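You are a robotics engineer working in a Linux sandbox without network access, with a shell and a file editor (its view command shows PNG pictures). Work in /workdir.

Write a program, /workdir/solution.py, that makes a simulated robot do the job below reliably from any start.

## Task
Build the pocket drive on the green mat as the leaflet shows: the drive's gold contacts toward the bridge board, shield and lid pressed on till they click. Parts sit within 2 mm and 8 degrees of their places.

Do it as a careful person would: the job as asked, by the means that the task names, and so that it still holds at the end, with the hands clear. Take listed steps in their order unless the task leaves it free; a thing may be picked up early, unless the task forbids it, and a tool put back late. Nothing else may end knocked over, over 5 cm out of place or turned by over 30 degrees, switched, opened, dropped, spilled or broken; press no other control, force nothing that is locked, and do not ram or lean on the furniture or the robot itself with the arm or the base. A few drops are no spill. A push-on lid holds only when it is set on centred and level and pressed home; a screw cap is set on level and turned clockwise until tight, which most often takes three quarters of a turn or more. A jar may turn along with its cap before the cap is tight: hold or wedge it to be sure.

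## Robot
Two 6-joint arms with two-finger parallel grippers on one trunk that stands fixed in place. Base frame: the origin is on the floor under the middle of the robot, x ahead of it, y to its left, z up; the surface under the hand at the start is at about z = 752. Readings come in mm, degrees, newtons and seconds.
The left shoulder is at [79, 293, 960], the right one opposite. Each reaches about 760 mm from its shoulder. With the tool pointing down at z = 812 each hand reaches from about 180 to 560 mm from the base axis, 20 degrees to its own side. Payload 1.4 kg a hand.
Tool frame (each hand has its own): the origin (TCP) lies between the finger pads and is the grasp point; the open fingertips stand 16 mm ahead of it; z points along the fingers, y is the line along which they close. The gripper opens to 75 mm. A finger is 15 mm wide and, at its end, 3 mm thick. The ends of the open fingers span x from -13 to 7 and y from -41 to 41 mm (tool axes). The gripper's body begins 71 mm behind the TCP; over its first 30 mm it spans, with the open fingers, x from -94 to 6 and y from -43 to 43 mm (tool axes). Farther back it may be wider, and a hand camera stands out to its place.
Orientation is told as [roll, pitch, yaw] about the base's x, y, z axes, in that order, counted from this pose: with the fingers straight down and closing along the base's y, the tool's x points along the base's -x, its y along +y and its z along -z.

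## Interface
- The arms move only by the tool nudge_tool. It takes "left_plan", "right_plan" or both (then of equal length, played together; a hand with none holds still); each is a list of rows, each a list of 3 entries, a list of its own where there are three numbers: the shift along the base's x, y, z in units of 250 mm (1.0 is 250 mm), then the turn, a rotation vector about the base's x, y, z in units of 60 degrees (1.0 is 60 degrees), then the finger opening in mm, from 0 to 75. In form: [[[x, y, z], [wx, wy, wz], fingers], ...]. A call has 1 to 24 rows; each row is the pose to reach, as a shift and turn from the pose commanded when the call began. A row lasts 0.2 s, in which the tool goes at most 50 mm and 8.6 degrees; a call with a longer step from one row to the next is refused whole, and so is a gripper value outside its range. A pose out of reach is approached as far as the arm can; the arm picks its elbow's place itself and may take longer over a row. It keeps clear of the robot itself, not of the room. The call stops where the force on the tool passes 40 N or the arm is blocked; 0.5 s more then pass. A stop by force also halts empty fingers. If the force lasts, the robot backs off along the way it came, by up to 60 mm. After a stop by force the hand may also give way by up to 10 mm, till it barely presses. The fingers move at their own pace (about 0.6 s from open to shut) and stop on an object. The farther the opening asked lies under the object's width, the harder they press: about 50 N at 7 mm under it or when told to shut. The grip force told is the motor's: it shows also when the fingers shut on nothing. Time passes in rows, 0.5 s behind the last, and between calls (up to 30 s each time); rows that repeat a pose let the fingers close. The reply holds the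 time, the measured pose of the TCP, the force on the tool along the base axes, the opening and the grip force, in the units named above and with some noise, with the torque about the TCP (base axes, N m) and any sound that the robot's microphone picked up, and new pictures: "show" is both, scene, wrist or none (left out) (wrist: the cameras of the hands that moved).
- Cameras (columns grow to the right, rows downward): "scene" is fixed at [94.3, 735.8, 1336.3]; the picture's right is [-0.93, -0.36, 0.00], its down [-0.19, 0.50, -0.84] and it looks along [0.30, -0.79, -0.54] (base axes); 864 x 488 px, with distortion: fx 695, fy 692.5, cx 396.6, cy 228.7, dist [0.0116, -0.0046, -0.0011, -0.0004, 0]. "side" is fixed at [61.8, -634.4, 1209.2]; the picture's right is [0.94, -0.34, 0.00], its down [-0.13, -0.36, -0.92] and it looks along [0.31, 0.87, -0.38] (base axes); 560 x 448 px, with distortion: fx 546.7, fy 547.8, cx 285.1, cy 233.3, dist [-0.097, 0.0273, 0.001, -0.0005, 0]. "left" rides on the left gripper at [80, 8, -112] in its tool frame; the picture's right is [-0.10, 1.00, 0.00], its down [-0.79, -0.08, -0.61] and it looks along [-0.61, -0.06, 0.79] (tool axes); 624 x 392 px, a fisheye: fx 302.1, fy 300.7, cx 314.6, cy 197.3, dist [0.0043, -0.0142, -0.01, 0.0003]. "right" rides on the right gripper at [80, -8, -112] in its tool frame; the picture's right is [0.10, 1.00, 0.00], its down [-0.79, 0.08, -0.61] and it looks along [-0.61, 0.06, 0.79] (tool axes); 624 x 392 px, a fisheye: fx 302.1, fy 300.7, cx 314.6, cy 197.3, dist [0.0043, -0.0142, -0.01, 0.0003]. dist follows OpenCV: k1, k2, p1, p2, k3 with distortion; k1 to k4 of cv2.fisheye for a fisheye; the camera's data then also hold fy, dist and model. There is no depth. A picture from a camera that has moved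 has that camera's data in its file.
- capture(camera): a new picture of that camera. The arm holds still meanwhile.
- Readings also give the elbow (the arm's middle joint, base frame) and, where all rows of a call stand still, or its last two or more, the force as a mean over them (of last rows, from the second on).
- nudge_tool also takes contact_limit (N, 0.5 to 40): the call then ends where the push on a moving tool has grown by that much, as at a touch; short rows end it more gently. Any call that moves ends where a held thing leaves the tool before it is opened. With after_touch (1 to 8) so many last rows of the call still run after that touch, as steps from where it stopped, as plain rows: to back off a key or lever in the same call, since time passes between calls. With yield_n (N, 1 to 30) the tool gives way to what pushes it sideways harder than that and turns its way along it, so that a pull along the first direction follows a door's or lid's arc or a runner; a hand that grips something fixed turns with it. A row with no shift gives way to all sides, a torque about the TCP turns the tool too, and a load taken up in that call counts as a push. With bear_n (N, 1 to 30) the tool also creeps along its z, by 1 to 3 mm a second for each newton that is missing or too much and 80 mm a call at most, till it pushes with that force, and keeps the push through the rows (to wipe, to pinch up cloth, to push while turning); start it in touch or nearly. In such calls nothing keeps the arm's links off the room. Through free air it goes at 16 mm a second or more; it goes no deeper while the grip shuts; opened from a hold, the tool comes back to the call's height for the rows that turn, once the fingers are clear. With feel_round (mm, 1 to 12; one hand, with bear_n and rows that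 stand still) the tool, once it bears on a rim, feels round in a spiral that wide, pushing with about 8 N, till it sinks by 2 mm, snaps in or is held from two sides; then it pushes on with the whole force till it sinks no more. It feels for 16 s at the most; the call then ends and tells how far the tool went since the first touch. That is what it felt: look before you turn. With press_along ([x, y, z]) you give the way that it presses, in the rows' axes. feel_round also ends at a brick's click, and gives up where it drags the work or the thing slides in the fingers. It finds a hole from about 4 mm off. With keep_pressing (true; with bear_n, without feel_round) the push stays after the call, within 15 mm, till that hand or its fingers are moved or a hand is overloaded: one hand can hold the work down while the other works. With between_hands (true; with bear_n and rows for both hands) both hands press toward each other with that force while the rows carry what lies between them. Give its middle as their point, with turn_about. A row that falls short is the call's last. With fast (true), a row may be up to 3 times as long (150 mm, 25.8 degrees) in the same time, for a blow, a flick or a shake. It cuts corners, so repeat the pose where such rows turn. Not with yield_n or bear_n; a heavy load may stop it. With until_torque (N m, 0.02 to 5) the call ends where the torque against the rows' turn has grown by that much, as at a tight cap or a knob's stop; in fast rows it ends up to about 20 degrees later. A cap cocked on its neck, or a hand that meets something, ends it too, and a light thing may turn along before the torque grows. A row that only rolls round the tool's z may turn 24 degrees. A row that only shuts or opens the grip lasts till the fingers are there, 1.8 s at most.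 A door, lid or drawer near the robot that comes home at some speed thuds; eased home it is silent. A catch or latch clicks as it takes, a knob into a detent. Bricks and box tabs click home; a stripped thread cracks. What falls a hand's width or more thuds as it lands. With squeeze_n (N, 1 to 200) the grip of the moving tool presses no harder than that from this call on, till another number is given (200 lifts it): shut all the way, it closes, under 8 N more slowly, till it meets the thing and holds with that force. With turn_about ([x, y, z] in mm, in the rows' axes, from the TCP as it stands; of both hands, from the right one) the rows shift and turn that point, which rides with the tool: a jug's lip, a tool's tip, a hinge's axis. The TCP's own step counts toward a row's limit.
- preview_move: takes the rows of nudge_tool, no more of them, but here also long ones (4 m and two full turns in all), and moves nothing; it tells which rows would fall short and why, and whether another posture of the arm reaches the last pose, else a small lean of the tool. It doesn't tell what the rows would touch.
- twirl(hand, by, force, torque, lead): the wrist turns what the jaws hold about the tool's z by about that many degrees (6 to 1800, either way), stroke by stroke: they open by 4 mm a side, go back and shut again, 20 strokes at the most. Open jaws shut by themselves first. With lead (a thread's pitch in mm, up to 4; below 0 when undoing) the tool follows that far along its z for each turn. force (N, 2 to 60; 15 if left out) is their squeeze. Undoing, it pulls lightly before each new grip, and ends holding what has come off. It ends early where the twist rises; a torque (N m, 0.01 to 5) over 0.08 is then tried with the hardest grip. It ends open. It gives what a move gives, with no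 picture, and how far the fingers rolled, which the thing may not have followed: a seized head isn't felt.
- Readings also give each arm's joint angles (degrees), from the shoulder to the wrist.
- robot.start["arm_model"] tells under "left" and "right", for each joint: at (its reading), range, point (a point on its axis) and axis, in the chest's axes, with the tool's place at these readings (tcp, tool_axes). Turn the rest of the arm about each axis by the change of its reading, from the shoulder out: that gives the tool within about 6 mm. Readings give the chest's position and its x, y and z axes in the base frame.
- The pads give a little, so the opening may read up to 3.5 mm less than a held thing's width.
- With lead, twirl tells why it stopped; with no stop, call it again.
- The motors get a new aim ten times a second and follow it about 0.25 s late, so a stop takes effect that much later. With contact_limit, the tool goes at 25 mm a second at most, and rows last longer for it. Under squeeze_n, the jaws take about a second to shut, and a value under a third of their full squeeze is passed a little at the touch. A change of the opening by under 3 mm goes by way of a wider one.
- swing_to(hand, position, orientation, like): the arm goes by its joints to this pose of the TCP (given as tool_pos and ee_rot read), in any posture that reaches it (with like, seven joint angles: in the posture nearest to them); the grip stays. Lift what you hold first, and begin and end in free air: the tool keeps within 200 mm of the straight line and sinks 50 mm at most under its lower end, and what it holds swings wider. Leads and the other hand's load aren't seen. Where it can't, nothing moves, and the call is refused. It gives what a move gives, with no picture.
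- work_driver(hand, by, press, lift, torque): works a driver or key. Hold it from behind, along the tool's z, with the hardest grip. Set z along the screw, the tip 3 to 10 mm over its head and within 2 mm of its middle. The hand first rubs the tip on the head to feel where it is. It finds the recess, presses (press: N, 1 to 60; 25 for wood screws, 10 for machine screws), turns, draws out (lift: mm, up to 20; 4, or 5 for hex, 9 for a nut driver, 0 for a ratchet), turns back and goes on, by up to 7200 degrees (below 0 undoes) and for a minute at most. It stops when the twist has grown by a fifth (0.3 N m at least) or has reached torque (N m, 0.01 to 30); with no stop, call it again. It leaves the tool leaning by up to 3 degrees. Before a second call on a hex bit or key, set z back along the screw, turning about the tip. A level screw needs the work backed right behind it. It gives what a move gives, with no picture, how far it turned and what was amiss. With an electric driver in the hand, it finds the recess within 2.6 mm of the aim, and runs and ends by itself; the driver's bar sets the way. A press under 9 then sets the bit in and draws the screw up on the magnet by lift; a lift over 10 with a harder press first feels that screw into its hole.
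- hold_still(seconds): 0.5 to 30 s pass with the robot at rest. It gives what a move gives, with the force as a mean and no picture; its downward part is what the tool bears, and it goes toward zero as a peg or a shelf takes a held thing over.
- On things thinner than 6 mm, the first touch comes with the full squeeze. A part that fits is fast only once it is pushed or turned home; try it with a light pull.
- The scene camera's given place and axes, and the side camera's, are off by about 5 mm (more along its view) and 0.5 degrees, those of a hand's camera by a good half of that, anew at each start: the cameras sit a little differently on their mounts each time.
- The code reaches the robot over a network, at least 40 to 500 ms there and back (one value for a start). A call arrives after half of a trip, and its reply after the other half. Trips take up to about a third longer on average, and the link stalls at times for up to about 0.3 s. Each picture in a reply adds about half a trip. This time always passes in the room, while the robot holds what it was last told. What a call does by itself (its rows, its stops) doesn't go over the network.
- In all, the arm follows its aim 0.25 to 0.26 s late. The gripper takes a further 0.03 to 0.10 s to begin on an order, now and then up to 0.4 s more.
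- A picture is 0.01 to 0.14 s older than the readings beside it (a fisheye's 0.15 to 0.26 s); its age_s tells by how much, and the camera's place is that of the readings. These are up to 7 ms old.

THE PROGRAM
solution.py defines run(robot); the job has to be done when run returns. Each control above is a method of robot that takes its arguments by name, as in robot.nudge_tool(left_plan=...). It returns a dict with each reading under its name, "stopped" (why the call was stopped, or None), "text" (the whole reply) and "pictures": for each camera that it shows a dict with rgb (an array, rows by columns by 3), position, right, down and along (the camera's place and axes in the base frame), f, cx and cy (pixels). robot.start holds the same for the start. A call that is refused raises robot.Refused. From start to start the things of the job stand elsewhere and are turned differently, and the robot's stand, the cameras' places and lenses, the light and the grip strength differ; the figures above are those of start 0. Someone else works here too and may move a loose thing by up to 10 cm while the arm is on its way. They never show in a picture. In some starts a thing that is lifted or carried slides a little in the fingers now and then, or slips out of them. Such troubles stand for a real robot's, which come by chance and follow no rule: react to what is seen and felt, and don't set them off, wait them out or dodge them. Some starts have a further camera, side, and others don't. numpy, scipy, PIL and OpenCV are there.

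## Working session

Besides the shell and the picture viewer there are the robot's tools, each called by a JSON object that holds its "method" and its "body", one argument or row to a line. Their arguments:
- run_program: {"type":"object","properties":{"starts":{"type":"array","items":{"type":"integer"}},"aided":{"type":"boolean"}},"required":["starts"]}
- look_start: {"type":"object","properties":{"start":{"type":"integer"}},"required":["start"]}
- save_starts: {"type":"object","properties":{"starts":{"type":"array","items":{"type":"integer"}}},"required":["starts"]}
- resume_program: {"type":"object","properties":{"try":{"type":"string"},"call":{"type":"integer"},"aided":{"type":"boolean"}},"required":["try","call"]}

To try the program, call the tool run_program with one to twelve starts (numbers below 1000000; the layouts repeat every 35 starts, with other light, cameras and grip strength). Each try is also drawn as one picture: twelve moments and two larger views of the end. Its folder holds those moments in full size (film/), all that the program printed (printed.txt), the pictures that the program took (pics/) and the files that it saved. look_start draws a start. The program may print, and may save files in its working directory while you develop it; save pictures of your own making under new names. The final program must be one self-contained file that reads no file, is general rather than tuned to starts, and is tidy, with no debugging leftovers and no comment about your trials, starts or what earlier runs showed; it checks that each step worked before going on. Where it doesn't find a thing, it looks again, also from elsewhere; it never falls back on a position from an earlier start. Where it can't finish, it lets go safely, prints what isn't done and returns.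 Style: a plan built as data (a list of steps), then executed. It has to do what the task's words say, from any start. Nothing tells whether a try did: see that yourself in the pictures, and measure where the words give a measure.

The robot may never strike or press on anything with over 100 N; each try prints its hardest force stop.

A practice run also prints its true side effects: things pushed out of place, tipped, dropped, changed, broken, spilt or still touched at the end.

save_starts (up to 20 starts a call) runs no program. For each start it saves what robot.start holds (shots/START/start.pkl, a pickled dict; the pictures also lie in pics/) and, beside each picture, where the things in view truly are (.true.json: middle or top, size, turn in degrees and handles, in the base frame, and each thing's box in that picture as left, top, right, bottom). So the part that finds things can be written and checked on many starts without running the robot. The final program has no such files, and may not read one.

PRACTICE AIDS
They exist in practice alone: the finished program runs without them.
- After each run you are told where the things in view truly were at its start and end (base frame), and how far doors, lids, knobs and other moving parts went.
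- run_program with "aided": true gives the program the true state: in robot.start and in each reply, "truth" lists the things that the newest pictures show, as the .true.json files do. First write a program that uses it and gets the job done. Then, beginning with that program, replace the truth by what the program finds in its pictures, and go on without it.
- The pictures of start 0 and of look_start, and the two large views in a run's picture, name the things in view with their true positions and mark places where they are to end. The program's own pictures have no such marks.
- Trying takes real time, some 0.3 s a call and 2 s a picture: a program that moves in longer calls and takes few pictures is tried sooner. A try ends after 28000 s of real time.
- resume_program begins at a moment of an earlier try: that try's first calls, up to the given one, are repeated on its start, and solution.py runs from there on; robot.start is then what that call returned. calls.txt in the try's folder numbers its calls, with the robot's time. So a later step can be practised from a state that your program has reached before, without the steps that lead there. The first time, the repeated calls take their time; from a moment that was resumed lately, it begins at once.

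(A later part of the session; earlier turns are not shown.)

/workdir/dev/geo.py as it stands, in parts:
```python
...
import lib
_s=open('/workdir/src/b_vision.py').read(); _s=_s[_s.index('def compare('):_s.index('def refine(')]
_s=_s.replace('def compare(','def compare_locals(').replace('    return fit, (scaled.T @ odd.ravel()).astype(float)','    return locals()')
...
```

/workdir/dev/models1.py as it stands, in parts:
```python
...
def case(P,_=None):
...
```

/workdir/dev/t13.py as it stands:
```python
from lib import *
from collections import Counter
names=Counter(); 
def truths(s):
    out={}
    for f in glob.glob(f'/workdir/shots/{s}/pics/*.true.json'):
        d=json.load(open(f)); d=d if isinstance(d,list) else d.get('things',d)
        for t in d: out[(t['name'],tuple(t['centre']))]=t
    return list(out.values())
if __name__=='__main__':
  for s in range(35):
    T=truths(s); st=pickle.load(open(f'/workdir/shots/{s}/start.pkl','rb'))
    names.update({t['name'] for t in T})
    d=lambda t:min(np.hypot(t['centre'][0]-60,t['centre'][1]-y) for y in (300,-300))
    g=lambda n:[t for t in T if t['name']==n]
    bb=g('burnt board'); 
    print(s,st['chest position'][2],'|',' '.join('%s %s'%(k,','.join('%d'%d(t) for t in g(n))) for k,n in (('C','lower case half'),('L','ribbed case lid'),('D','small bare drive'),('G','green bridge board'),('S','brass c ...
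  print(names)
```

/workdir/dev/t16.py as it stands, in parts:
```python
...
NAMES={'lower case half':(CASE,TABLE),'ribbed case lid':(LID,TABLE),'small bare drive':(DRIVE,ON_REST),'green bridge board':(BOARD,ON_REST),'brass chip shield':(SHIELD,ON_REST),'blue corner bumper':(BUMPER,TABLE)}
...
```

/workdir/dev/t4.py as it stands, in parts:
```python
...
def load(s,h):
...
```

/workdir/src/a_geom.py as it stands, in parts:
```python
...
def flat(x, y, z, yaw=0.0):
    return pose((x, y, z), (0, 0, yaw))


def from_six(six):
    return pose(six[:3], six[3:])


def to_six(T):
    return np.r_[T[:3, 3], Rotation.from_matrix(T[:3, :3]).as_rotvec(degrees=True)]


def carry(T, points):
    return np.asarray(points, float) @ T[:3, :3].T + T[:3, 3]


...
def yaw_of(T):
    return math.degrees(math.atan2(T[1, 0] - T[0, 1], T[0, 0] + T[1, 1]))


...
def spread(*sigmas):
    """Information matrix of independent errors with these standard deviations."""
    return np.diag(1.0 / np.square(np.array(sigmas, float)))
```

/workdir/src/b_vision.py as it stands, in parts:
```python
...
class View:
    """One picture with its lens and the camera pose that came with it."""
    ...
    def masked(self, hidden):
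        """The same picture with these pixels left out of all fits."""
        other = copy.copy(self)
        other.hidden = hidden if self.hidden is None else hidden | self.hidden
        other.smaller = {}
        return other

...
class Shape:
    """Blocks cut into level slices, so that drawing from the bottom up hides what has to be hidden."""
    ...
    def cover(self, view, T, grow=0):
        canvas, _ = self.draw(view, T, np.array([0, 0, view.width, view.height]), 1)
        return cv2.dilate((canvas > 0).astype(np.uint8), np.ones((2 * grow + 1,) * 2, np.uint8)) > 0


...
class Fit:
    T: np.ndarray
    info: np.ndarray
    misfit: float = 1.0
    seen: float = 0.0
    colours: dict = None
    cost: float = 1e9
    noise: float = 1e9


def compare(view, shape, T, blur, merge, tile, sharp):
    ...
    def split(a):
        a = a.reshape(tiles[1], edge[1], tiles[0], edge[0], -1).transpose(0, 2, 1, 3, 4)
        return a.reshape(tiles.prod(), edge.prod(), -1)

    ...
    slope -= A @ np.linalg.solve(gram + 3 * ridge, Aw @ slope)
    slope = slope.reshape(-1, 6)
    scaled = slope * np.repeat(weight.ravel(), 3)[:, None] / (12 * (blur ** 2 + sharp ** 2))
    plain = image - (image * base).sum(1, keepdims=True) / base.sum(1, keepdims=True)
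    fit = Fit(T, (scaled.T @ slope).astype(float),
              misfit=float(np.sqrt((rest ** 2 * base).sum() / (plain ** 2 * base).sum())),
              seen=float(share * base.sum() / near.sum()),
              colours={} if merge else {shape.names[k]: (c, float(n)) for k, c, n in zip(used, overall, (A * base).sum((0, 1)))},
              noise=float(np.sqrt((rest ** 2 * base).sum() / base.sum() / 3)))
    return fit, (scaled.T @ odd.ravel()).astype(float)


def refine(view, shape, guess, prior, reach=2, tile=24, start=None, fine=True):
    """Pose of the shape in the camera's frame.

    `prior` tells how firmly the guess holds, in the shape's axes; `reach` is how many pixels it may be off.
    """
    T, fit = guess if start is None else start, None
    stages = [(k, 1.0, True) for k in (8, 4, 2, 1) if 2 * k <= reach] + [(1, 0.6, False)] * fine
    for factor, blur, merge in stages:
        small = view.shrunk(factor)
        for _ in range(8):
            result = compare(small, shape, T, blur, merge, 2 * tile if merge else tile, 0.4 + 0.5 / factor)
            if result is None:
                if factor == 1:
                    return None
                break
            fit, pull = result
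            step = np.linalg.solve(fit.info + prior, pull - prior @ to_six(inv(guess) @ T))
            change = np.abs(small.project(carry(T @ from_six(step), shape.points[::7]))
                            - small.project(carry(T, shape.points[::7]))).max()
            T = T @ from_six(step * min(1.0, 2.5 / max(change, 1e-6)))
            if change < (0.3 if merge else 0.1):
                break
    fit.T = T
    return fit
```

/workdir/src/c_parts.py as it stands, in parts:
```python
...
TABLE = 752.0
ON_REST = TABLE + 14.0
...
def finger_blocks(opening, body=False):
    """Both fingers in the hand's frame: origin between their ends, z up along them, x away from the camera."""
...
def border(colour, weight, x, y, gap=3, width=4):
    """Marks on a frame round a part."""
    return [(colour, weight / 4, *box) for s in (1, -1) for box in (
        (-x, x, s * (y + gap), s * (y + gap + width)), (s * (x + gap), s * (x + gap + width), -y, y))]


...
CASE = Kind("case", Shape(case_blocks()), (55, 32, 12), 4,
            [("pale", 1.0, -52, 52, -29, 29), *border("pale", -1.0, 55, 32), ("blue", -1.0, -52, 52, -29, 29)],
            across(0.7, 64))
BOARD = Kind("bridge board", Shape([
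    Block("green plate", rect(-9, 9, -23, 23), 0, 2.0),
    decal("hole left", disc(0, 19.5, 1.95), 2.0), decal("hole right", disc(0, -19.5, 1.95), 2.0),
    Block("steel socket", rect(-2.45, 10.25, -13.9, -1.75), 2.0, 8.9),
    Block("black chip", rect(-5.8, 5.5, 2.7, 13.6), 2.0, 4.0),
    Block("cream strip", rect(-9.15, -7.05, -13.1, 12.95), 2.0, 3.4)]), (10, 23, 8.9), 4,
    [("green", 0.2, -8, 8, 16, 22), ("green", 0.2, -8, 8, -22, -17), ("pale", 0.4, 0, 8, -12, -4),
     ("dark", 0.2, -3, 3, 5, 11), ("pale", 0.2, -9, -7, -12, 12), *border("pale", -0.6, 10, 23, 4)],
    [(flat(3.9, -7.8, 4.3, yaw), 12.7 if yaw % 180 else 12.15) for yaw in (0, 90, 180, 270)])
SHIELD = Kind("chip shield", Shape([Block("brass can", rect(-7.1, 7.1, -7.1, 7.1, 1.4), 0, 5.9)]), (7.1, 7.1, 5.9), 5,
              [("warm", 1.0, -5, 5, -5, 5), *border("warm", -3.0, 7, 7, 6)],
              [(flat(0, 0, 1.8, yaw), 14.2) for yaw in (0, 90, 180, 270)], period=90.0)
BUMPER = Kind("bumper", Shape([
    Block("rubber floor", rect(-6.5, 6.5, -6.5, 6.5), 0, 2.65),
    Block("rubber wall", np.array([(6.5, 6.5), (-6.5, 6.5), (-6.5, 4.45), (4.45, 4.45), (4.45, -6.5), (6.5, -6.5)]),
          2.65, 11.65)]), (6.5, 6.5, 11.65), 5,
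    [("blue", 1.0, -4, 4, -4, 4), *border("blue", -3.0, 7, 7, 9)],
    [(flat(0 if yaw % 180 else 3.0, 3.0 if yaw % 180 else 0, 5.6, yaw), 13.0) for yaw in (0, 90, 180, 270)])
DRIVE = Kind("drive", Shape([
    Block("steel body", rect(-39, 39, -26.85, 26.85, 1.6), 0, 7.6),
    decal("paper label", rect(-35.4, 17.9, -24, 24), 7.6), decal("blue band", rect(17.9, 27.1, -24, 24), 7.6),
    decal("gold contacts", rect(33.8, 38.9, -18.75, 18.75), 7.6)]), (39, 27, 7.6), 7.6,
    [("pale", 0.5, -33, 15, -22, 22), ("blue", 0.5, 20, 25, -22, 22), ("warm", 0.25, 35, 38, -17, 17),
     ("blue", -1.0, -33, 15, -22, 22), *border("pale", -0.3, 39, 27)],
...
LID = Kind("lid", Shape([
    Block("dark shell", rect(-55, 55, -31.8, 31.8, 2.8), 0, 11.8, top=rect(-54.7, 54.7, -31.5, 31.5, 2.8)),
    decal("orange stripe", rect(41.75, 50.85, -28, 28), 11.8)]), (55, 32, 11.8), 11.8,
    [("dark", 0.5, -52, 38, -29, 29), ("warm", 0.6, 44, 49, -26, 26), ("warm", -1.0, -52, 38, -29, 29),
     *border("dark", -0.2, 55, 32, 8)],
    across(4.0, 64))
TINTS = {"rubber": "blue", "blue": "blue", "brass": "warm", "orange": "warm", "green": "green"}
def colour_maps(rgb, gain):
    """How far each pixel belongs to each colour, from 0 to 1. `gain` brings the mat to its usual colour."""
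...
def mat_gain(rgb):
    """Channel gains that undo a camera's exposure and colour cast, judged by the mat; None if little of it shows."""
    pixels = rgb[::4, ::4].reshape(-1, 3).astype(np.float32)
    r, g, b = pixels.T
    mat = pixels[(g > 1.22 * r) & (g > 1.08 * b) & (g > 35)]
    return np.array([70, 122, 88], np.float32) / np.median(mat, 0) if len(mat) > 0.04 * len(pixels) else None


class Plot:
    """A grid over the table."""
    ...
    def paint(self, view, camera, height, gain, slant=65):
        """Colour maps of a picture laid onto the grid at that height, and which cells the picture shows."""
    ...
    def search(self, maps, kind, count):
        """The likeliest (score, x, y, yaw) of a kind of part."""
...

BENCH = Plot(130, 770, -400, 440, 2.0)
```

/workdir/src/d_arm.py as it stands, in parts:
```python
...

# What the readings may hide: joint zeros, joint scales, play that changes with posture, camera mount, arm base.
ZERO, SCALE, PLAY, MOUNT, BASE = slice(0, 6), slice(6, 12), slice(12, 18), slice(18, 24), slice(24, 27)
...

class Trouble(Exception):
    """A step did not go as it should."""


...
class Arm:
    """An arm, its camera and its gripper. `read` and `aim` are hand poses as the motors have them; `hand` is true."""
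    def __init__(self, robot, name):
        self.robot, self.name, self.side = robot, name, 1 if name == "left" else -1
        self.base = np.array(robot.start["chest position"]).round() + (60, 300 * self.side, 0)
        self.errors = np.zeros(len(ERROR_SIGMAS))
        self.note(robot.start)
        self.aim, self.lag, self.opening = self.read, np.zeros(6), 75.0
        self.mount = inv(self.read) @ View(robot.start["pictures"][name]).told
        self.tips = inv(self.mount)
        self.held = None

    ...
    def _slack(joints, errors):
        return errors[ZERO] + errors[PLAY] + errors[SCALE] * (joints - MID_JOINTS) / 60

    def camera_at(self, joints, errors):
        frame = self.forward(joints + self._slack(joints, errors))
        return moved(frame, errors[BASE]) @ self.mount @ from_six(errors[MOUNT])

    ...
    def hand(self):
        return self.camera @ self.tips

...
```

```bash
cd /workdir && python - <<'E'
import re
p='src/d_arm.py'; s=open(p).read()
a=s.index('# What the readings may hide'); b=s.index('class Trouble')
s=s[:a]+'''# What the readings may hide: joint zeros, sag that goes with posture, play, camera mount, arm base.
ZERO, SAG, PLAY, MOUNT, BASE = slice(0, 6), slice(6, 12), slice(12, 18), slice(18, 24), slice(24, 27)
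ERROR_SIGMAS = np.array([1, 1.3, 1.3, 2.5, 2.5, 2.5, 0.2, 0.2, 0.2, 0.4, 0.3, 0.15, 0.13, 0.1, 0.07, 0.09, 0.12, 0.1,
                         3, 3, 3, 0.3, 0.3, 0.3, 4, 4, 4])
WRIST_SAG = 0.9
MID_JOINTS = np.array([30.0, 35.0, 100.0, 45.0, 90.0, 0.0])


'''+s[b:]
s=s.replace('''        return errors[ZERO] + errors[PLAY] + errors[SCALE] * (joints - MID_JOINTS) / 60
''','''        load = (joints - MID_JOINTS) / 60
        load[..., 3] = np.sin(np.radians(joints[..., 1:4].sum(-1)))
        return errors[ZERO] + errors[PLAY] + load * (errors[SAG] + (0, 0, 0, WRIST_SAG, 0, 0))
''')
open(p,'w').write(s)
p='src/b_vision.py'; s=open(p).read()
s=s.replace('''    cost: float = 1e9
    noise: float = 1e9
''','''    explained: float = 0.0
''').replace('''              noise=float(np.sqrt((rest ** 2 * base).sum() / base.sum() / 3)))''','''              explained=float(((plain ** 2 - rest ** 2) * base).sum()))''')
open(p,'w').write(s)
p='src/c_parts.py'; s=open(p).read()
s=s.replace('''

BENCH = Plot(130, 770, -400, 440, 2.0)
''','')
s=s.replace('''("dark", 0.2, -3, 3, 5, 11), ("pale", 0.2, -9, -7, -12, 12), *border("pale", -0.6, 10, 23, 4)],''','''("dark", 0.2, -3, 3, 5, 11), ("pale", 0.2, -9, -7, -12, 12), *border("pale", -2.0, 10, 23, 5)],''')
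open(p,'w').write(s+'' )
E
cat > src/e_world.py <<'E'


# ---------------------------------------------------------------- what is known of the table

class Thing:
    """A part. It lies loose (`place` tells where), is held (`in_hand`), or is fitted (`seat`, in the case's frame)."""

    def __init__(self, world, kind, score):
        self.world, self.kind, self.score = world, kind, score
        self.slot = slice(len(world.state), len(world.state) + 4)
        self.in_hand = self.seat = None
        self.measured = False

    @property
    def place(self):
        if self.seat is not None:
            return self.world.case.place @ self.seat
        return flat(*self.world.state[self.slot])


@dataclass
class Sight:
    """A picture of a hand's camera, with the fingers masked."""
    view: View
    arm: Arm
    joints: np.ndarray
    gain: np.ndarray

    @property
    def camera(self):
        return self.arm.camera_at(self.joints, self.arm.errors)


def tinted(fit, gain):
    """Whether the coloured faces of a fitted shape have their colours."""
    votes = {}
    for name, (colour, area) in fit.colours.items():
        tint = TINTS.get(name.split()[0])
        if tint and name.endswith("top"):
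            votes.setdefault(tint, []).append((colour_maps(np.maximum(colour, 0), gain)[tint], area))
    return all(np.average(*zip(*votes[tint])[:1], weights=0) if False else
               sum(v * a for v, a in votes[tint]) >= 0.3 * sum(a for _, a in votes[tint]) for tint in votes)


def believable(fit, kind, gain, least_seen=0.45):
    return fit is not None and fit.misfit < (0.48 if kind.big else 0.56) and fit.seen > least_seen and tinted(fit, gain)


def fit_noise(fit):
    """Covariance of a fitted pose, with the errors that sharpness and shading cause."""
    eye = inv(fit.T)[:3, 3]
    along = np.r_[eye, 0, 0, 0] * 0.0018
    return (2 * inv(fit.info + spread(30, 30, 30, 20, 20, 20)) + np.outer(along, along)
            + np.diag(np.square([0.1, 0.1, 0.1, 0.1, 0.1, 0.05])))


class World:
    """One Kalman filter over the errors of both arms and the places of the loose parts, and a map of the free mat."""

    def __init__(self, robot):
        self.robot = robot
        self.arms = [Arm(robot, "left"), Arm(robot, "right")]
        count = len(ERROR_SIGMAS)
        self.slots = {arm: slice(i * count, (i + 1) * count) for i, arm in enumerate(self.arms)}
        self.state, self.cov = np.zeros(2 * count), np.diag(np.tile(ERROR_SIGMAS, 2) ** 2)
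        self.loose, self.fitted, self.case = [], [], None
        self.levels = {BOARD: ON_REST, SHIELD: ON_REST, DRIVE: ON_REST}
        self.gains, self.last_joints = {}, {arm: arm.joints for arm in self.arms}
        self.tip_fits, self.close_looks = {arm: [] for arm in self.arms}, dict.fromkeys(self.arms, 0)
        self.plot = Plot(100, 820, -460, 500, 4.0)
        self.green, self.weight = (np.zeros(self.plot.xy.shape[:2]) for _ in range(2))

    # -------- the filter

    def add(self, kind, x, y, yaw, score, z=None):
        thing = Thing(self, kind, score)
        self.state = np.r_[self.state, x, y, self.levels.get(kind, TABLE) if z is None else z, yaw]
        self.cov = np.pad(self.cov, (0, 4))
        self.put(thing, flat(*self.state[thing.slot]), 30, 30)
        self.loose.append(thing)
        return thing

    def put(self, thing, place, sigma, sigma_yaw):
        """Forgets where a thing was and takes it to be about here."""
        self.state[thing.slot] = np.r_[place[:3, 3], yaw_of(place)]
        self.cov[thing.slot], self.cov[:, thing.slot] = 0, 0
        sigma_z = 0.1 if place[2, 3] < TABLE + 1 else 0.3
        self.cov[thing.slot, thing.slot] = np.diag(np.square([sigma, sigma, sigma_z, sigma_yaw]))

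    def disturb(self, thing, sigma):
        self.cov[thing.slot, thing.slot] += np.diag([sigma, sigma, 0, sigma]) ** 2

    def _share_errors(self):
        for arm, slot in self.slots.items():
            arm.errors = self.state[slot].copy()

    def _expect(self, sight, thing, state):
        """The thing's pose in the camera's frame at this state, and its slope by the state."""
        arm, slot = sight.arm, self.slots[sight.arm]

        def seen(x):
            return inv(arm.camera_at(sight.joints, x[slot])) @ flat(*x[thing.slot])

        T, slope = seen(state), np.zeros((6, len(state)))
        for i in np.r_[slot, thing.slot]:
            nudged = state.copy()
            nudged[i] += 1e-3
            slope[:, i] = to_six(inv(T) @ seen(nudged)) / 1e-3
        return T, slope

    def _update(self, sight, thing, fit, limit=40.0):
        """Takes in a fitted pose, unless it is at odds with what is known."""
        state = self.state
        for _ in range(2):
            T, slope = self._expect(sight, thing, state)
            surprise = to_six(inv(T) @ fit.T) + slope @ (state - self.state)
            weight = inv(slope @ self.cov @ slope.T + fit_noise(fit))
            gain = self.cov @ slope.T @ weight
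            state = self.state + gain @ surprise
        trace("update", thing.kind.name, to_six(inv(self._expect(sight, thing, self.state)[0]) @ fit.T), surprise @ weight @ surprise, fit.misfit, fit.seen)
        if surprise @ weight @ surprise > limit:
            return False
        self.state, self.cov = state, self.cov - gain @ slope @ self.cov
        self._share_errors()
        thing.measured, thing.score = True, 2.0
        self.close_looks[sight.arm] += thing.kind.big
        return True

    def height_doubt(self, arm):
        """Standard deviation of the height of the fingertips where they are now."""
        slot, steps = self.slots[arm], np.eye(len(arm.errors)) * 1e-3
        slope = np.array([(arm.camera_at(arm.joints, arm.errors + step) @ arm.tips - arm.hand)[2, 3] for step in steps])
        return math.sqrt(slope @ self.cov[slot, slot] @ slope) / 1e-3

    # -------- pictures

    def see(self, arm):
        """Takes in the picture of the arm's last reply."""
        view = View(arm.reply["pictures"][arm.name])
        keep = np.ones(len(self.state))
        keep[self.slots[arm]][PLAY] = math.exp(-0.4 - np.abs(arm.joints - self.last_joints[arm]).mean() / 10)
        self.last_joints[arm] = arm.joints
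        self.state, self.cov = self.state * keep, self.cov * np.outer(keep, keep)
        self.cov[self.slots[arm], self.slots[arm]] += np.diag((1 - keep[self.slots[arm]] ** 2) * ERROR_SIGMAS ** 2)
        self._share_errors()
        gain = mat_gain(view.rgb)
        if gain is not None or arm not in self.gains:
            self.gains[arm] = np.ones(3, np.float32) if gain is None else gain
        if len(self.tip_fits[arm]) < 5 and arm.held is None and arm.width > 50:
            self._find_tips(arm, view)
        fingers = Shape(finger_blocks(arm.width, body=True)).cover(view, arm.tips, 2)
        fingers[275:] = True
        sight = Sight(view.masked(fingers), arm, arm.joints, self.gains[arm])
        if self.close_looks[arm] >= 2 and arm.held is None:
            self.map_mat(sight.view, sight.camera, sight.gain, 10.0)
        return sight

    def _find_tips(self, arm, view):
        """Measures where the fingertips are in the camera's frame."""
        lower = np.zeros((view.height, view.width), bool)
        lower[232:] = True
        fit = refine(view.masked(lower), Shape(finger_blocks(arm.width)), inv(arm.mount),
                     spread(4, 4, 4, 0.2, 0.1, 0.2), reach=16)
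        if fit is not None and fit.misfit < 0.5:
            self.tip_fits[arm].append(to_six(arm.mount @ fit.T))
            arm.tips = inv(arm.mount) @ from_six(np.median(self.tip_fits[arm], 0))
            trace("tips", arm.name, self.tip_fits[arm][-1], fit.misfit)

    def map_mat(self, view, camera, gain, trust):
        maps, shown = self.plot.paint(view, camera, TABLE, gain, 58 if trust > 1 else 72)
        self.weight = np.where(shown, np.minimum(self.weight, 3) + trust, self.weight)
        self.green += shown * (maps["green"] - self.green) * trust / np.maximum(self.weight, trust)

    def mat_bounds(self):
        """Least and greatest x and y of the green mat."""
        green = cv2.morphologyEx((self.green > 0.45).astype(np.uint8), cv2.MORPH_OPEN, np.ones((5, 5), np.uint8))
        count, labels, stats, _ = cv2.connectedComponentsWithStats(green)
        large = [i for i in range(1, count) if stats[i, cv2.CC_STAT_AREA] * self.plot.step ** 2 > 7000]
        if not large:
            raise Trouble("the green mat is not in view")
        points = self.plot.xy[np.isin(labels, large)]
        return points.min(0), points.max(0)

    def candidates(self, view, camera, gain, kind, near=None, radius=400.0):
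        """(score, x, y, yaw) of what looks like this kind of part on the mat, and a test for what the picture shows."""
        low, high = self.mat_bounds()
        low, high = low - 14, high + 14
        if near is not None:
            low, high = np.maximum(low, near - radius), np.minimum(high, near + radius)
        if (high - low).min() < 20:
            return []
        plot = Plot(low[0], high[0], low[1], high[1], 3.0 if kind.big else 2.0)
        maps, _ = plot.paint(view, camera, self.levels.get(kind, TABLE) + kind.face, gain, 72)
        found = [c for c in plot.search(maps, kind, 6 if kind is BUMPER else 3) if c[0] > 0.42]
        others = [t for t in self.loose + self.fitted if t.measured and t.kind.big and t.kind is not kind]
        return [c for c in found if not any(self.covers(t, c[1:3]) for t in others if t.kind is not CASE or kind is BUMPER)]

    @staticmethod
    def covers(thing, xy, margin=0.0):
        local = carry(inv(thing.place), (*xy, TABLE))
        return bool((np.abs(local[:2]) < np.array(thing.kind.half[:2]) + margin).all())

    def glance(self, view, camera, gain, kinds):
        """Notes what a far picture seems to show, to be checked from close by."""
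        for kind in kinds:
            for score, x, y, yaw in self.candidates(view, camera, gain, kind):
                same = [t for t in self.loose if t.kind is kind
                        and norm(t.place[:2, 3] - (x, y)) < 18 + 0.4 * kind.radius]
                if not same:
                    self.add(kind, x, y, yaw, score)
                elif not same[0].measured:
                    same[0].score = min(1.9, max(same[0].score, score) + 0.1)

    def _hide_others(self, sight, thing):
        """The picture without the parts that sit in the case or in the hand."""
        hidden, eye = np.zeros_like(sight.view.hidden), inv(sight.camera)
        for other in self.fitted if thing is self.case else []:
            hidden |= other.kind.shape.cover(sight.view, eye @ other.place, 4)
        held = sight.arm.held
        if held is not None:
            hidden |= held.kind.shape.cover(sight.view, sight.arm.tips @ held.in_hand, 4)
        return sight.view.masked(hidden)

    def measure(self, sight, thing, least_seen=0.45):
        """Fits a thing about where it is expected, and takes the result in."""
        T, slope = self._expect(sight, thing, self.state)
        doubt = 2 * slope @ self.cov @ slope.T + np.diag([1.0, 1.0, 1.0, 0.5, 0.5, 1.0])
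        reach = 2 * sight.view.focal[0] * math.sqrt(np.trace(doubt[:3, :3])) / norm(T[:3, 3])
        fit = refine(self._hide_others(sight, thing), thing.kind.shape, T, inv(doubt), reach=min(max(reach, 4), 16))
        if believable(fit, thing.kind, sight.gain, least_seen) and self._update(sight, thing, fit):
            return fit
        trace("not measured", thing.kind.name, fit and (fit.misfit, fit.seen, tinted(fit, sight.gain)))
        return None

    def identify(self, sight, kind, x, y, yaw, view=None):
        """The best fit of a kind of part at a spot, of all the ways in which it may be turned."""
        view, eye = view or sight.view, inv(sight.camera)
        yaws = {CASE: (0, 180), BUMPER: range(0, 360, 30), SHIELD: (0, 30, 60)}.get(kind, (0,))
        lean = 0.7 if self.close_looks[sight.arm] >= 2 else 3.0
        prior = spread(8, 8, 3 * lean, lean, lean, 20)
        guesses = [eye @ flat(x, y, self.levels.get(kind, TABLE), yaw + turn) for turn in yaws]
        fits = [refine(view, kind.shape, T, prior, reach=16 if kind.big else 4, fine=False, steps=8 if kind.big else 3)
                for T in guesses]
        rough = sorted(((f, T) for f, T in zip(fits, guesses) if f is not None), key=lambda pair: pair[0].misfit)
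        fits = [refine(view, kind.shape, T, prior, start=f.T) for f, T in rough[:4]]
        fits = [f for f in fits if believable(f, kind, sight.gain)]
        trace("identify", kind.name, x, y, [(round(f.misfit, 2), int(f.explained / 1000), round(yaw_of(sight.camera @ f.T))) for f in fits])
        return max(fits, key=lambda f: f.explained if kind is CASE else -f.misfit, default=None)

    def hunt(self, sight, thing):
        """Searches a picture for a thing that is not just where it was expected; the nearest of its kind will do."""
        near = thing.place[:2, 3]
        found = self.candidates(sight.view, sight.camera, sight.gain, thing.kind, near, 140)
        for _, x, y, yaw in sorted(found, key=lambda c: norm(near - c[1:3]) - 60 * c[0]):
            fit = self.identify(sight, thing.kind, x, y, yaw, self._hide_others(sight, None))
            if fit is None:
                continue
            before, place = thing.place, sight.camera @ fit.T
            self.put(thing, flat(*place[:2, 3], self.levels.get(thing.kind, TABLE), yaw_of(place)), 30, 30)
            if self._update(sight, thing, fit):
                self.loose = [t for t in self.loose if t is thing or t.kind is not thing.kind
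                              or (t.kind is BUMPER and norm(t.place[:2, 3] - place[:2, 3]) > 13)]
                return fit
            self.put(thing, before, 30, 30)
        return None

    def spot(self, sight, thing, least_seen=0.45):
        return (thing.measured and self.measure(sight, thing, least_seen)) or self.hunt(sight, thing)
E
python - <<'E'
p='/workdir/src/e_world.py'; s=open(p).read()
s=s.replace('''    return all(np.average(*zip(*votes[tint])[:1], weights=0) if False else
               sum(v * a for v, a in votes[tint]) >= 0.3 * sum(a for _, a in votes[tint]) for tint in votes)''','''    return all(sum((share - 0.3) * area for share, area in faces) >= 0 for faces in votes.values())''')
open(p,'w').write(s)
p='/workdir/src/b_vision.py'; s=open(p).read()
s=s.replace("start=None, fine=True):","start=None, fine=True, steps=8):").replace("        for _ in range(8):\n            result","        for _ in range(steps):\n            result")
open(p,'w').write(s)
E
cat > src/a_trace.py <<'E'


def trace(*items):
    def short(item):
        if isinstance(item, np.ndarray):
            return np.array2string(item, precision=2, suppress_small=True, max_line_width=200)
        if isinstance(item, (list, tuple)):
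            return "(" + " ".join(map(short, item)) + ")"
        return f"{item:.2f}" if isinstance(item, (float, np.floating)) else str(item)
    with open("trace.txt", "a") as f:
        f.write(" ".join(map(short, items)) + "\n")
E
cat > dev/t23.py <<'E'
from t16 import *
class Fake: pass
for s in range(int(sys.argv[1]),35,2):
    T=truths(s); rb=Fake(); rb.start=st=pickle.load(open(f'/workdir/shots/{s}/start.pkl','rb')); t0=time.time()
    w=World(rb); V=[]
    for c in ('scene','side'):
        v=View(st['pictures'][c]); g=mat_gain(v.rgb)
        if g is not None: V.append((v,v.told,g))
    for a in w.arms: si=w.see(a); V.append((si.view,si.camera,si.gain))
    for v in V: w.map_mat(*v,1.0)
    for v in V: w.glance(*v,[CASE,LID,DRIVE,BOARD,SHIELD,BUMPER])
    line=[]
    for n,(k,z) in NAMES.items():
        ts=[t for t in T if t['name']==n]; L=sorted([t for t in w.loose if t.kind is k],key=lambda t:-t.score)[:len(ts)+1]
        line.append(k.name[:3]+' '+' '.join('%.1f/%d'%(t.score,min(np.hypot(*(np.array(u['centre'][:2])-t.place[:2,3])) for u in ts)) for t in L))
    lo,hi=w.mat_bounds(); print(s,lo.astype(int),(hi-lo).astype(int),[len(f) for f in w.tip_fits.values()],' | '.join(line),'%.0fs'%(time.time()-t0))
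E
cd dev; python t23.py 0 > /tmp/a.txt 2>&1 & python t23.py 1 > /tmp/b.txt 2>&1; wait; cat /tmp/a.txt /tmp/b.txt
```

```text
0 [ 180 -156] [384 496] [1, 1] cas 1.1/8 0.7/228 | lid 1.5/5 0.7/90 | dri 1.0/7 0.9/210 | bri 1.3/4 0.7/34 | chi 0.6/2 0.5/36 | bum 1.2/7 1.2/6 1.1/9 1.0/4 0.9/28 4s
2 [ 160 -208] [412 500] [0, 1] cas 1.0/14 0.8/44 | lid 1.1/15 0.9/179 | dri 1.0/13 0.8/101 | bri 1.2/17 1.1/15 | chi 0.9/28 0.8/2 | bum 1.1/9 1.1/6 1.1/8 1.0/16 0.9/36 4s
4 [ 316 -252] [396 500] [1, 1] cas 0.9/7 0.8/214 | lid 1.0/11 0.9/387 | dri 1.0/51 0.9/5 | bri 1.2/2 0.9/34 | chi 1.0/5 0.5/32 | bum 1.3/5 1.3/5 1.0/8 1.0/5 0.9/30 4s
6 [ 264 -208] [400 500] [1, 1] cas 1.2/17 0.6/229 | lid 1.4/16 0.8/63 | dri 0.9/15 0.7/120 | bri 1.3/12 0.9/21 | chi 0.9/17 0.9/12 | bum 1.1/14 1.0/17 1.0/12 1.0/11 0.9/13 4s
8 [ 304 -300] [412 500] [1, 1] cas 1.1/9 0.7/217 | lid 1.2/11 0.7/166 | dri 0.9/141 0.8/9 | bri 1.2/8 0.8/21 | chi 1.0/6 0.8/21 | bum 1.2/7 1.2/8 1.1/7 1.1/7 0.6/131 4s
10 [ 256 -304] [408 504] [1, 1] cas 1.1/11 0.8/156 | lid 1.3/12 0.9/87 | dri 1.1/13 0.7/370 | bri 1.0/21 0.9/20 | chi 1.1/5 0.6/234 | bum 1.2/10 1.1/12 1.1/10 1.1/8 0.8/40 3s
12 [ 304 -152] [408 504] [1, 1] cas 1.1/3 0.7/281 | lid 1.3/4 0.8/352 | dri 0.9/2 0.7/226 | bri 1.2/0 1.0/32 | chi 0.9/4 0.7/29 | bum 1.1/1 1.1/1 1.0/4 0.9/1 0.9/27 4s
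14 [ 216 -160] [400 508] [1, 1] cas 1.0/7 0.6/228 | lid 1.1/3 0.9/102 | dri 0.9/7 0.8/171 | bri 1.4/3 1.0/31 | chi 0.9/3 0.8/32 | bum 1.1/5 1.1/2 1.1/5 0.9/3 0.9/25 4s
16 [ 256 -316] [400 524] [1, 1] cas 0.8/10 0.8/49 | lid 1.0/10 0.8/218 | dri 0.8/132 0.6/32 | bri 1.2/9 0.9/51 | chi 0.8/24 0.7/35 | bum 1.0/10 1.0/8 1.0/9 1.0/15 0.9/13 3s
18 [ 256 -284] [400 520] [1, 1] cas 1.2/9 0.6/138 | lid 1.2/12 0.8/312 | dri 1.0/447 0.8/9 | bri 1.3/9 1.1/39 | chi 1.1/12 0.6/298 | bum 1.1/9 1.1/9 1.0/11 1.0/10 0.9/45 4s
20 [ 168 -348] [396 500] [1, 1] cas 1.1/15 0.7/388 | lid 1.1/12 0.9/256 | dri 0.9/7 0.9/155 | bri 1.5/19 0.7/13 | chi 1.1/7 0.4/314 | bum 1.2/11 1.1/13 1.1/11 1.0/14 0.7/179 4s
22 [ 260 -248] [400 500] [0, 1] cas 1.3/13 0.7/268 | lid 1.3/11 0.9/252 | dri 0.9/272 0.9/14 | bri 1.4/15 1.0/13 | chi 0.9/11 0.7/196 | bum 1.2/13 1.2/15 1.1/10 1.0/13 0.5/134 4s
24 [ 260 -156] [404 492] [0, 1] cas 1.1/12 0.6/316 | lid 1.1/9 1.0/180 | dri 0.9/28 0.9/10 | bri 1.3/7 0.7/65 | chi 1.1/7 0.8/209 | bum 1.3/4 1.2/6 1.2/8 1.0/11 0.9/18 5s
26 [ 260 -212] [408 496] [1, 1] cas 1.0/16 0.8/183 | lid 1.2/1 1.1/108 | dri 1.3/11 0.7/28 | bri 1.4/11 0.7/316 | chi 1.1/11 1.0/325 | bum 1.2/12 1.1/12 1.1/10 0.9/3 0.9/19 4s
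28 [ 204 -300] [400 492] [0, 1] cas 1.2/5 0.6/303 | lid 1.3/2 0.9/95 | dri 1.0/5 0.9/151 | bri 1.4/5 0.7/215 | chi 1.2/4 0.5/281 | bum 1.2/6 1.1/5 1.1/3 1.1/5 0.9/28 3s
30 [ 168 -212] [408 500] [1, 1] cas 1.1/30 0.6/239 | lid 1.1/24 1.1/26 | dri 0.9/17 0.8/35 | bri 1.1/27 0.9/10 | chi 0.6/13 0.4/221 | bum 1.2/22 1.0/27 1.0/4 1.0/12 0.9/26 3s
32 [ 212 -212] [400 492] [1, 1] cas 1.2/4 0.6/157 | lid 1.2/7 0.9/94 | dri 1.0/157 0.9/5 | bri 1.4/7 0.9/23 | chi 1.0/9 0.8/31 | bum 1.3/7 1.2/10 1.2/11 1.1/10 0.7/214 3s
34 [ 164 -168] [400 500] [1, 1] cas 1.1/17 0.7/191 | lid 1.4/14 1.2/89 | dri 1.0/15 0.9/29 | bri 1.3/11 1.0/25 | chi 0.9/11 0.9/275 | bum 1.2/14 1.2/15 1.1/12 1.1/11 1.0/16 4s
1 [ 256 -312] [404 504] [1, 1] cas 1.2/4 0.7/282 | lid 1.2/0 0.7/243 | dri 0.9/4 0.8/38 | bri 1.1/5 1.1/24 | chi 1.0/4 0.9/24 | bum 1.3/4 1.2/4 1.2/4 1.1/4 0.9/33 3s
3 [ 208 -200] [424 496] [1, 1] cas 1.1/7 0.8/166 | lid 1.4/4 0.9/56 | dri 0.9/10 0.6/99 | bri 1.1/7 0.9/21 | chi 0.9/20 0.7/240 | bum 1.1/5 1.1/5 1.1/5 1.1/6 0.9/35 5s
5 [ 240 -212] [432 600] [1, 1] cas 0.9/17 0.7/268 | lid 0.9/35 0.8/137 | dri 0.9/422 0.9/15 | bri 1.1/13 1.0/86 | chi 0.8/22 0.7/11 | bum 1.1/14 1.1/19 1.0/12 1.0/10 0.9/18 4s
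7 [ 168 -216] [384 508] [1, 1] cas 1.2/12 0.6/302 | lid 1.3/12 0.9/83 | dri 1.0/55 0.9/9 | bri 1.3/11 1.0/132 | chi 1.0/8 0.7/259 | bum 1.2/10 1.2/11 1.2/9 1.1/13 0.6/62 4s
9 [ 300 -208] [416 488] [1, 1] cas 1.1/10 0.7/191 | lid 1.1/15 0.9/355 | dri 0.9/189 0.9/12 | bri 1.0/8 1.0/21 | chi 1.0/12 0.7/10 | bum 1.1/7 1.1/9 1.0/11 1.0/18 1.0/28 6s
11 [ 240 -144] [428 484] [1, 1] cas 0.8/22 0.7/41 | lid 0.7/45 0.7/456 | dri 1.0/116 0.9/12 | bri 1.0/26 0.7/313 | chi 1.0/12 0.8/377 | bum 1.1/13 1.0/11 1.0/27 0.9/6 0.9/28 3s
13 [ 256 -224] [408 516] [1, 1] cas 1.0/19 0.8/267 | lid 1.4/18 0.7/221 | dri 1.0/88 0.8/500 | bri 1.3/19 0.9/63 | chi 1.0/4 0.9/64 | bum 1.1/20 1.1/23 1.1/5 1.0/20 1.0/20 4s
15 [ 204 -204] [420 524] [1, 1] cas 0.9/9 0.7/214 | lid 1.4/6 0.8/100 | dri 1.1/10 0.7/166 | bri 1.1/11 1.0/18 | chi 1.0/9 0.7/19 | bum 1.3/10 1.2/9 1.1/13 1.0/9 0.9/17 5s
17 [ 312 -252] [404 496] [1, 1] cas 1.0/12 0.6/224 | lid 1.2/5 0.8/95 | dri 0.9/49 0.8/5 | bri 1.1/19 0.9/16 | chi 1.1/2 0.4/295 | bum 1.2/1 1.2/2 1.2/3 1.1/1 0.9/32 4s
19 [ 308 -256] [412 496] [1, 1] cas 1.0/17 0.9/235 | lid 1.3/18 0.8/96 | dri 0.9/16 0.8/419 | bri 1.3/11 0.7/190 | chi 1.0/14 0.8/10 | bum 1.2/12 1.1/9 1.0/7 1.0/13 0.9/18 3s
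21 [ 308 -156] [404 504] [1, 1] cas 0.9/9 0.6/159 | lid 1.3/7 0.8/59 | dri 1.1/15 0.7/50 | bri 1.2/7 0.6/49 | chi 0.9/10 0.6/357 | bum 1.1/6 1.1/7 1.0/7 1.0/8 0.9/15 4s
23 [ 216 -388] [452 568] [1, 1] cas 1.1/4 0.8/314 | lid 1.1/5 0.9/61 | dri 1.0/7 0.7/141 | bri 1.4/9 0.7/41 | chi 1.2/10 0.5/171 | bum 1.2/11 1.1/8 1.1/9 1.1/5 0.9/45 5s
25 [ 264 -204] [432 500] [1, 1] cas 1.1/13 0.8/235 | lid 1.1/18 0.7/221 | dri 0.9/13 0.7/470 | bri 1.3/10 0.8/182 | chi 1.0/0 0.5/382 | bum 1.2/11 1.1/13 1.0/15 0.9/11 0.9/17 4s
27 [ 308 -356] [408 512] [1, 1] cas 1.2/13 0.6/401 | lid 1.2/15 0.9/88 | dri 0.8/13 0.7/439 | bri 1.1/10 0.9/36 | chi 0.9/49 0.8/10 | bum 1.2/11 1.2/13 1.1/12 1.0/12 0.9/50 4s
29 [ 260 -152] [400 492] [1, 1] cas 0.9/8 0.7/157 | lid 1.1/22 0.8/374 | dri 1.2/7 0.8/143 | bri 1.2/12 1.0/41 | chi 0.9/18 0.9/7 | bum 1.1/12 1.0/14 1.0/6 1.0/3 0.9/26 3s
31 [ 196 -208] [416 508] [1, 1] cas 1.2/7 0.7/296 | lid 1.1/7 0.8/426 | dri 0.9/12 0.7/93 | bri 1.4/11 0.8/19 | chi 1.0/13 1.0/13 | bum 1.1/12 1.1/12 1.0/8 1.0/13 1.0/13 4s
33 [ 256 -324] [400 520] [1, 1] cas 1.0/10 0.5/265 | lid 1.0/6 0.8/281 | dri 1.2/31 0.5/53 | bri 1.0/13 0.9/22 | chi 0.8/31 0.7/24 | bum 1.0/6 1.0/7 1.0/9 0.9/11 0.8/68 3s
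```

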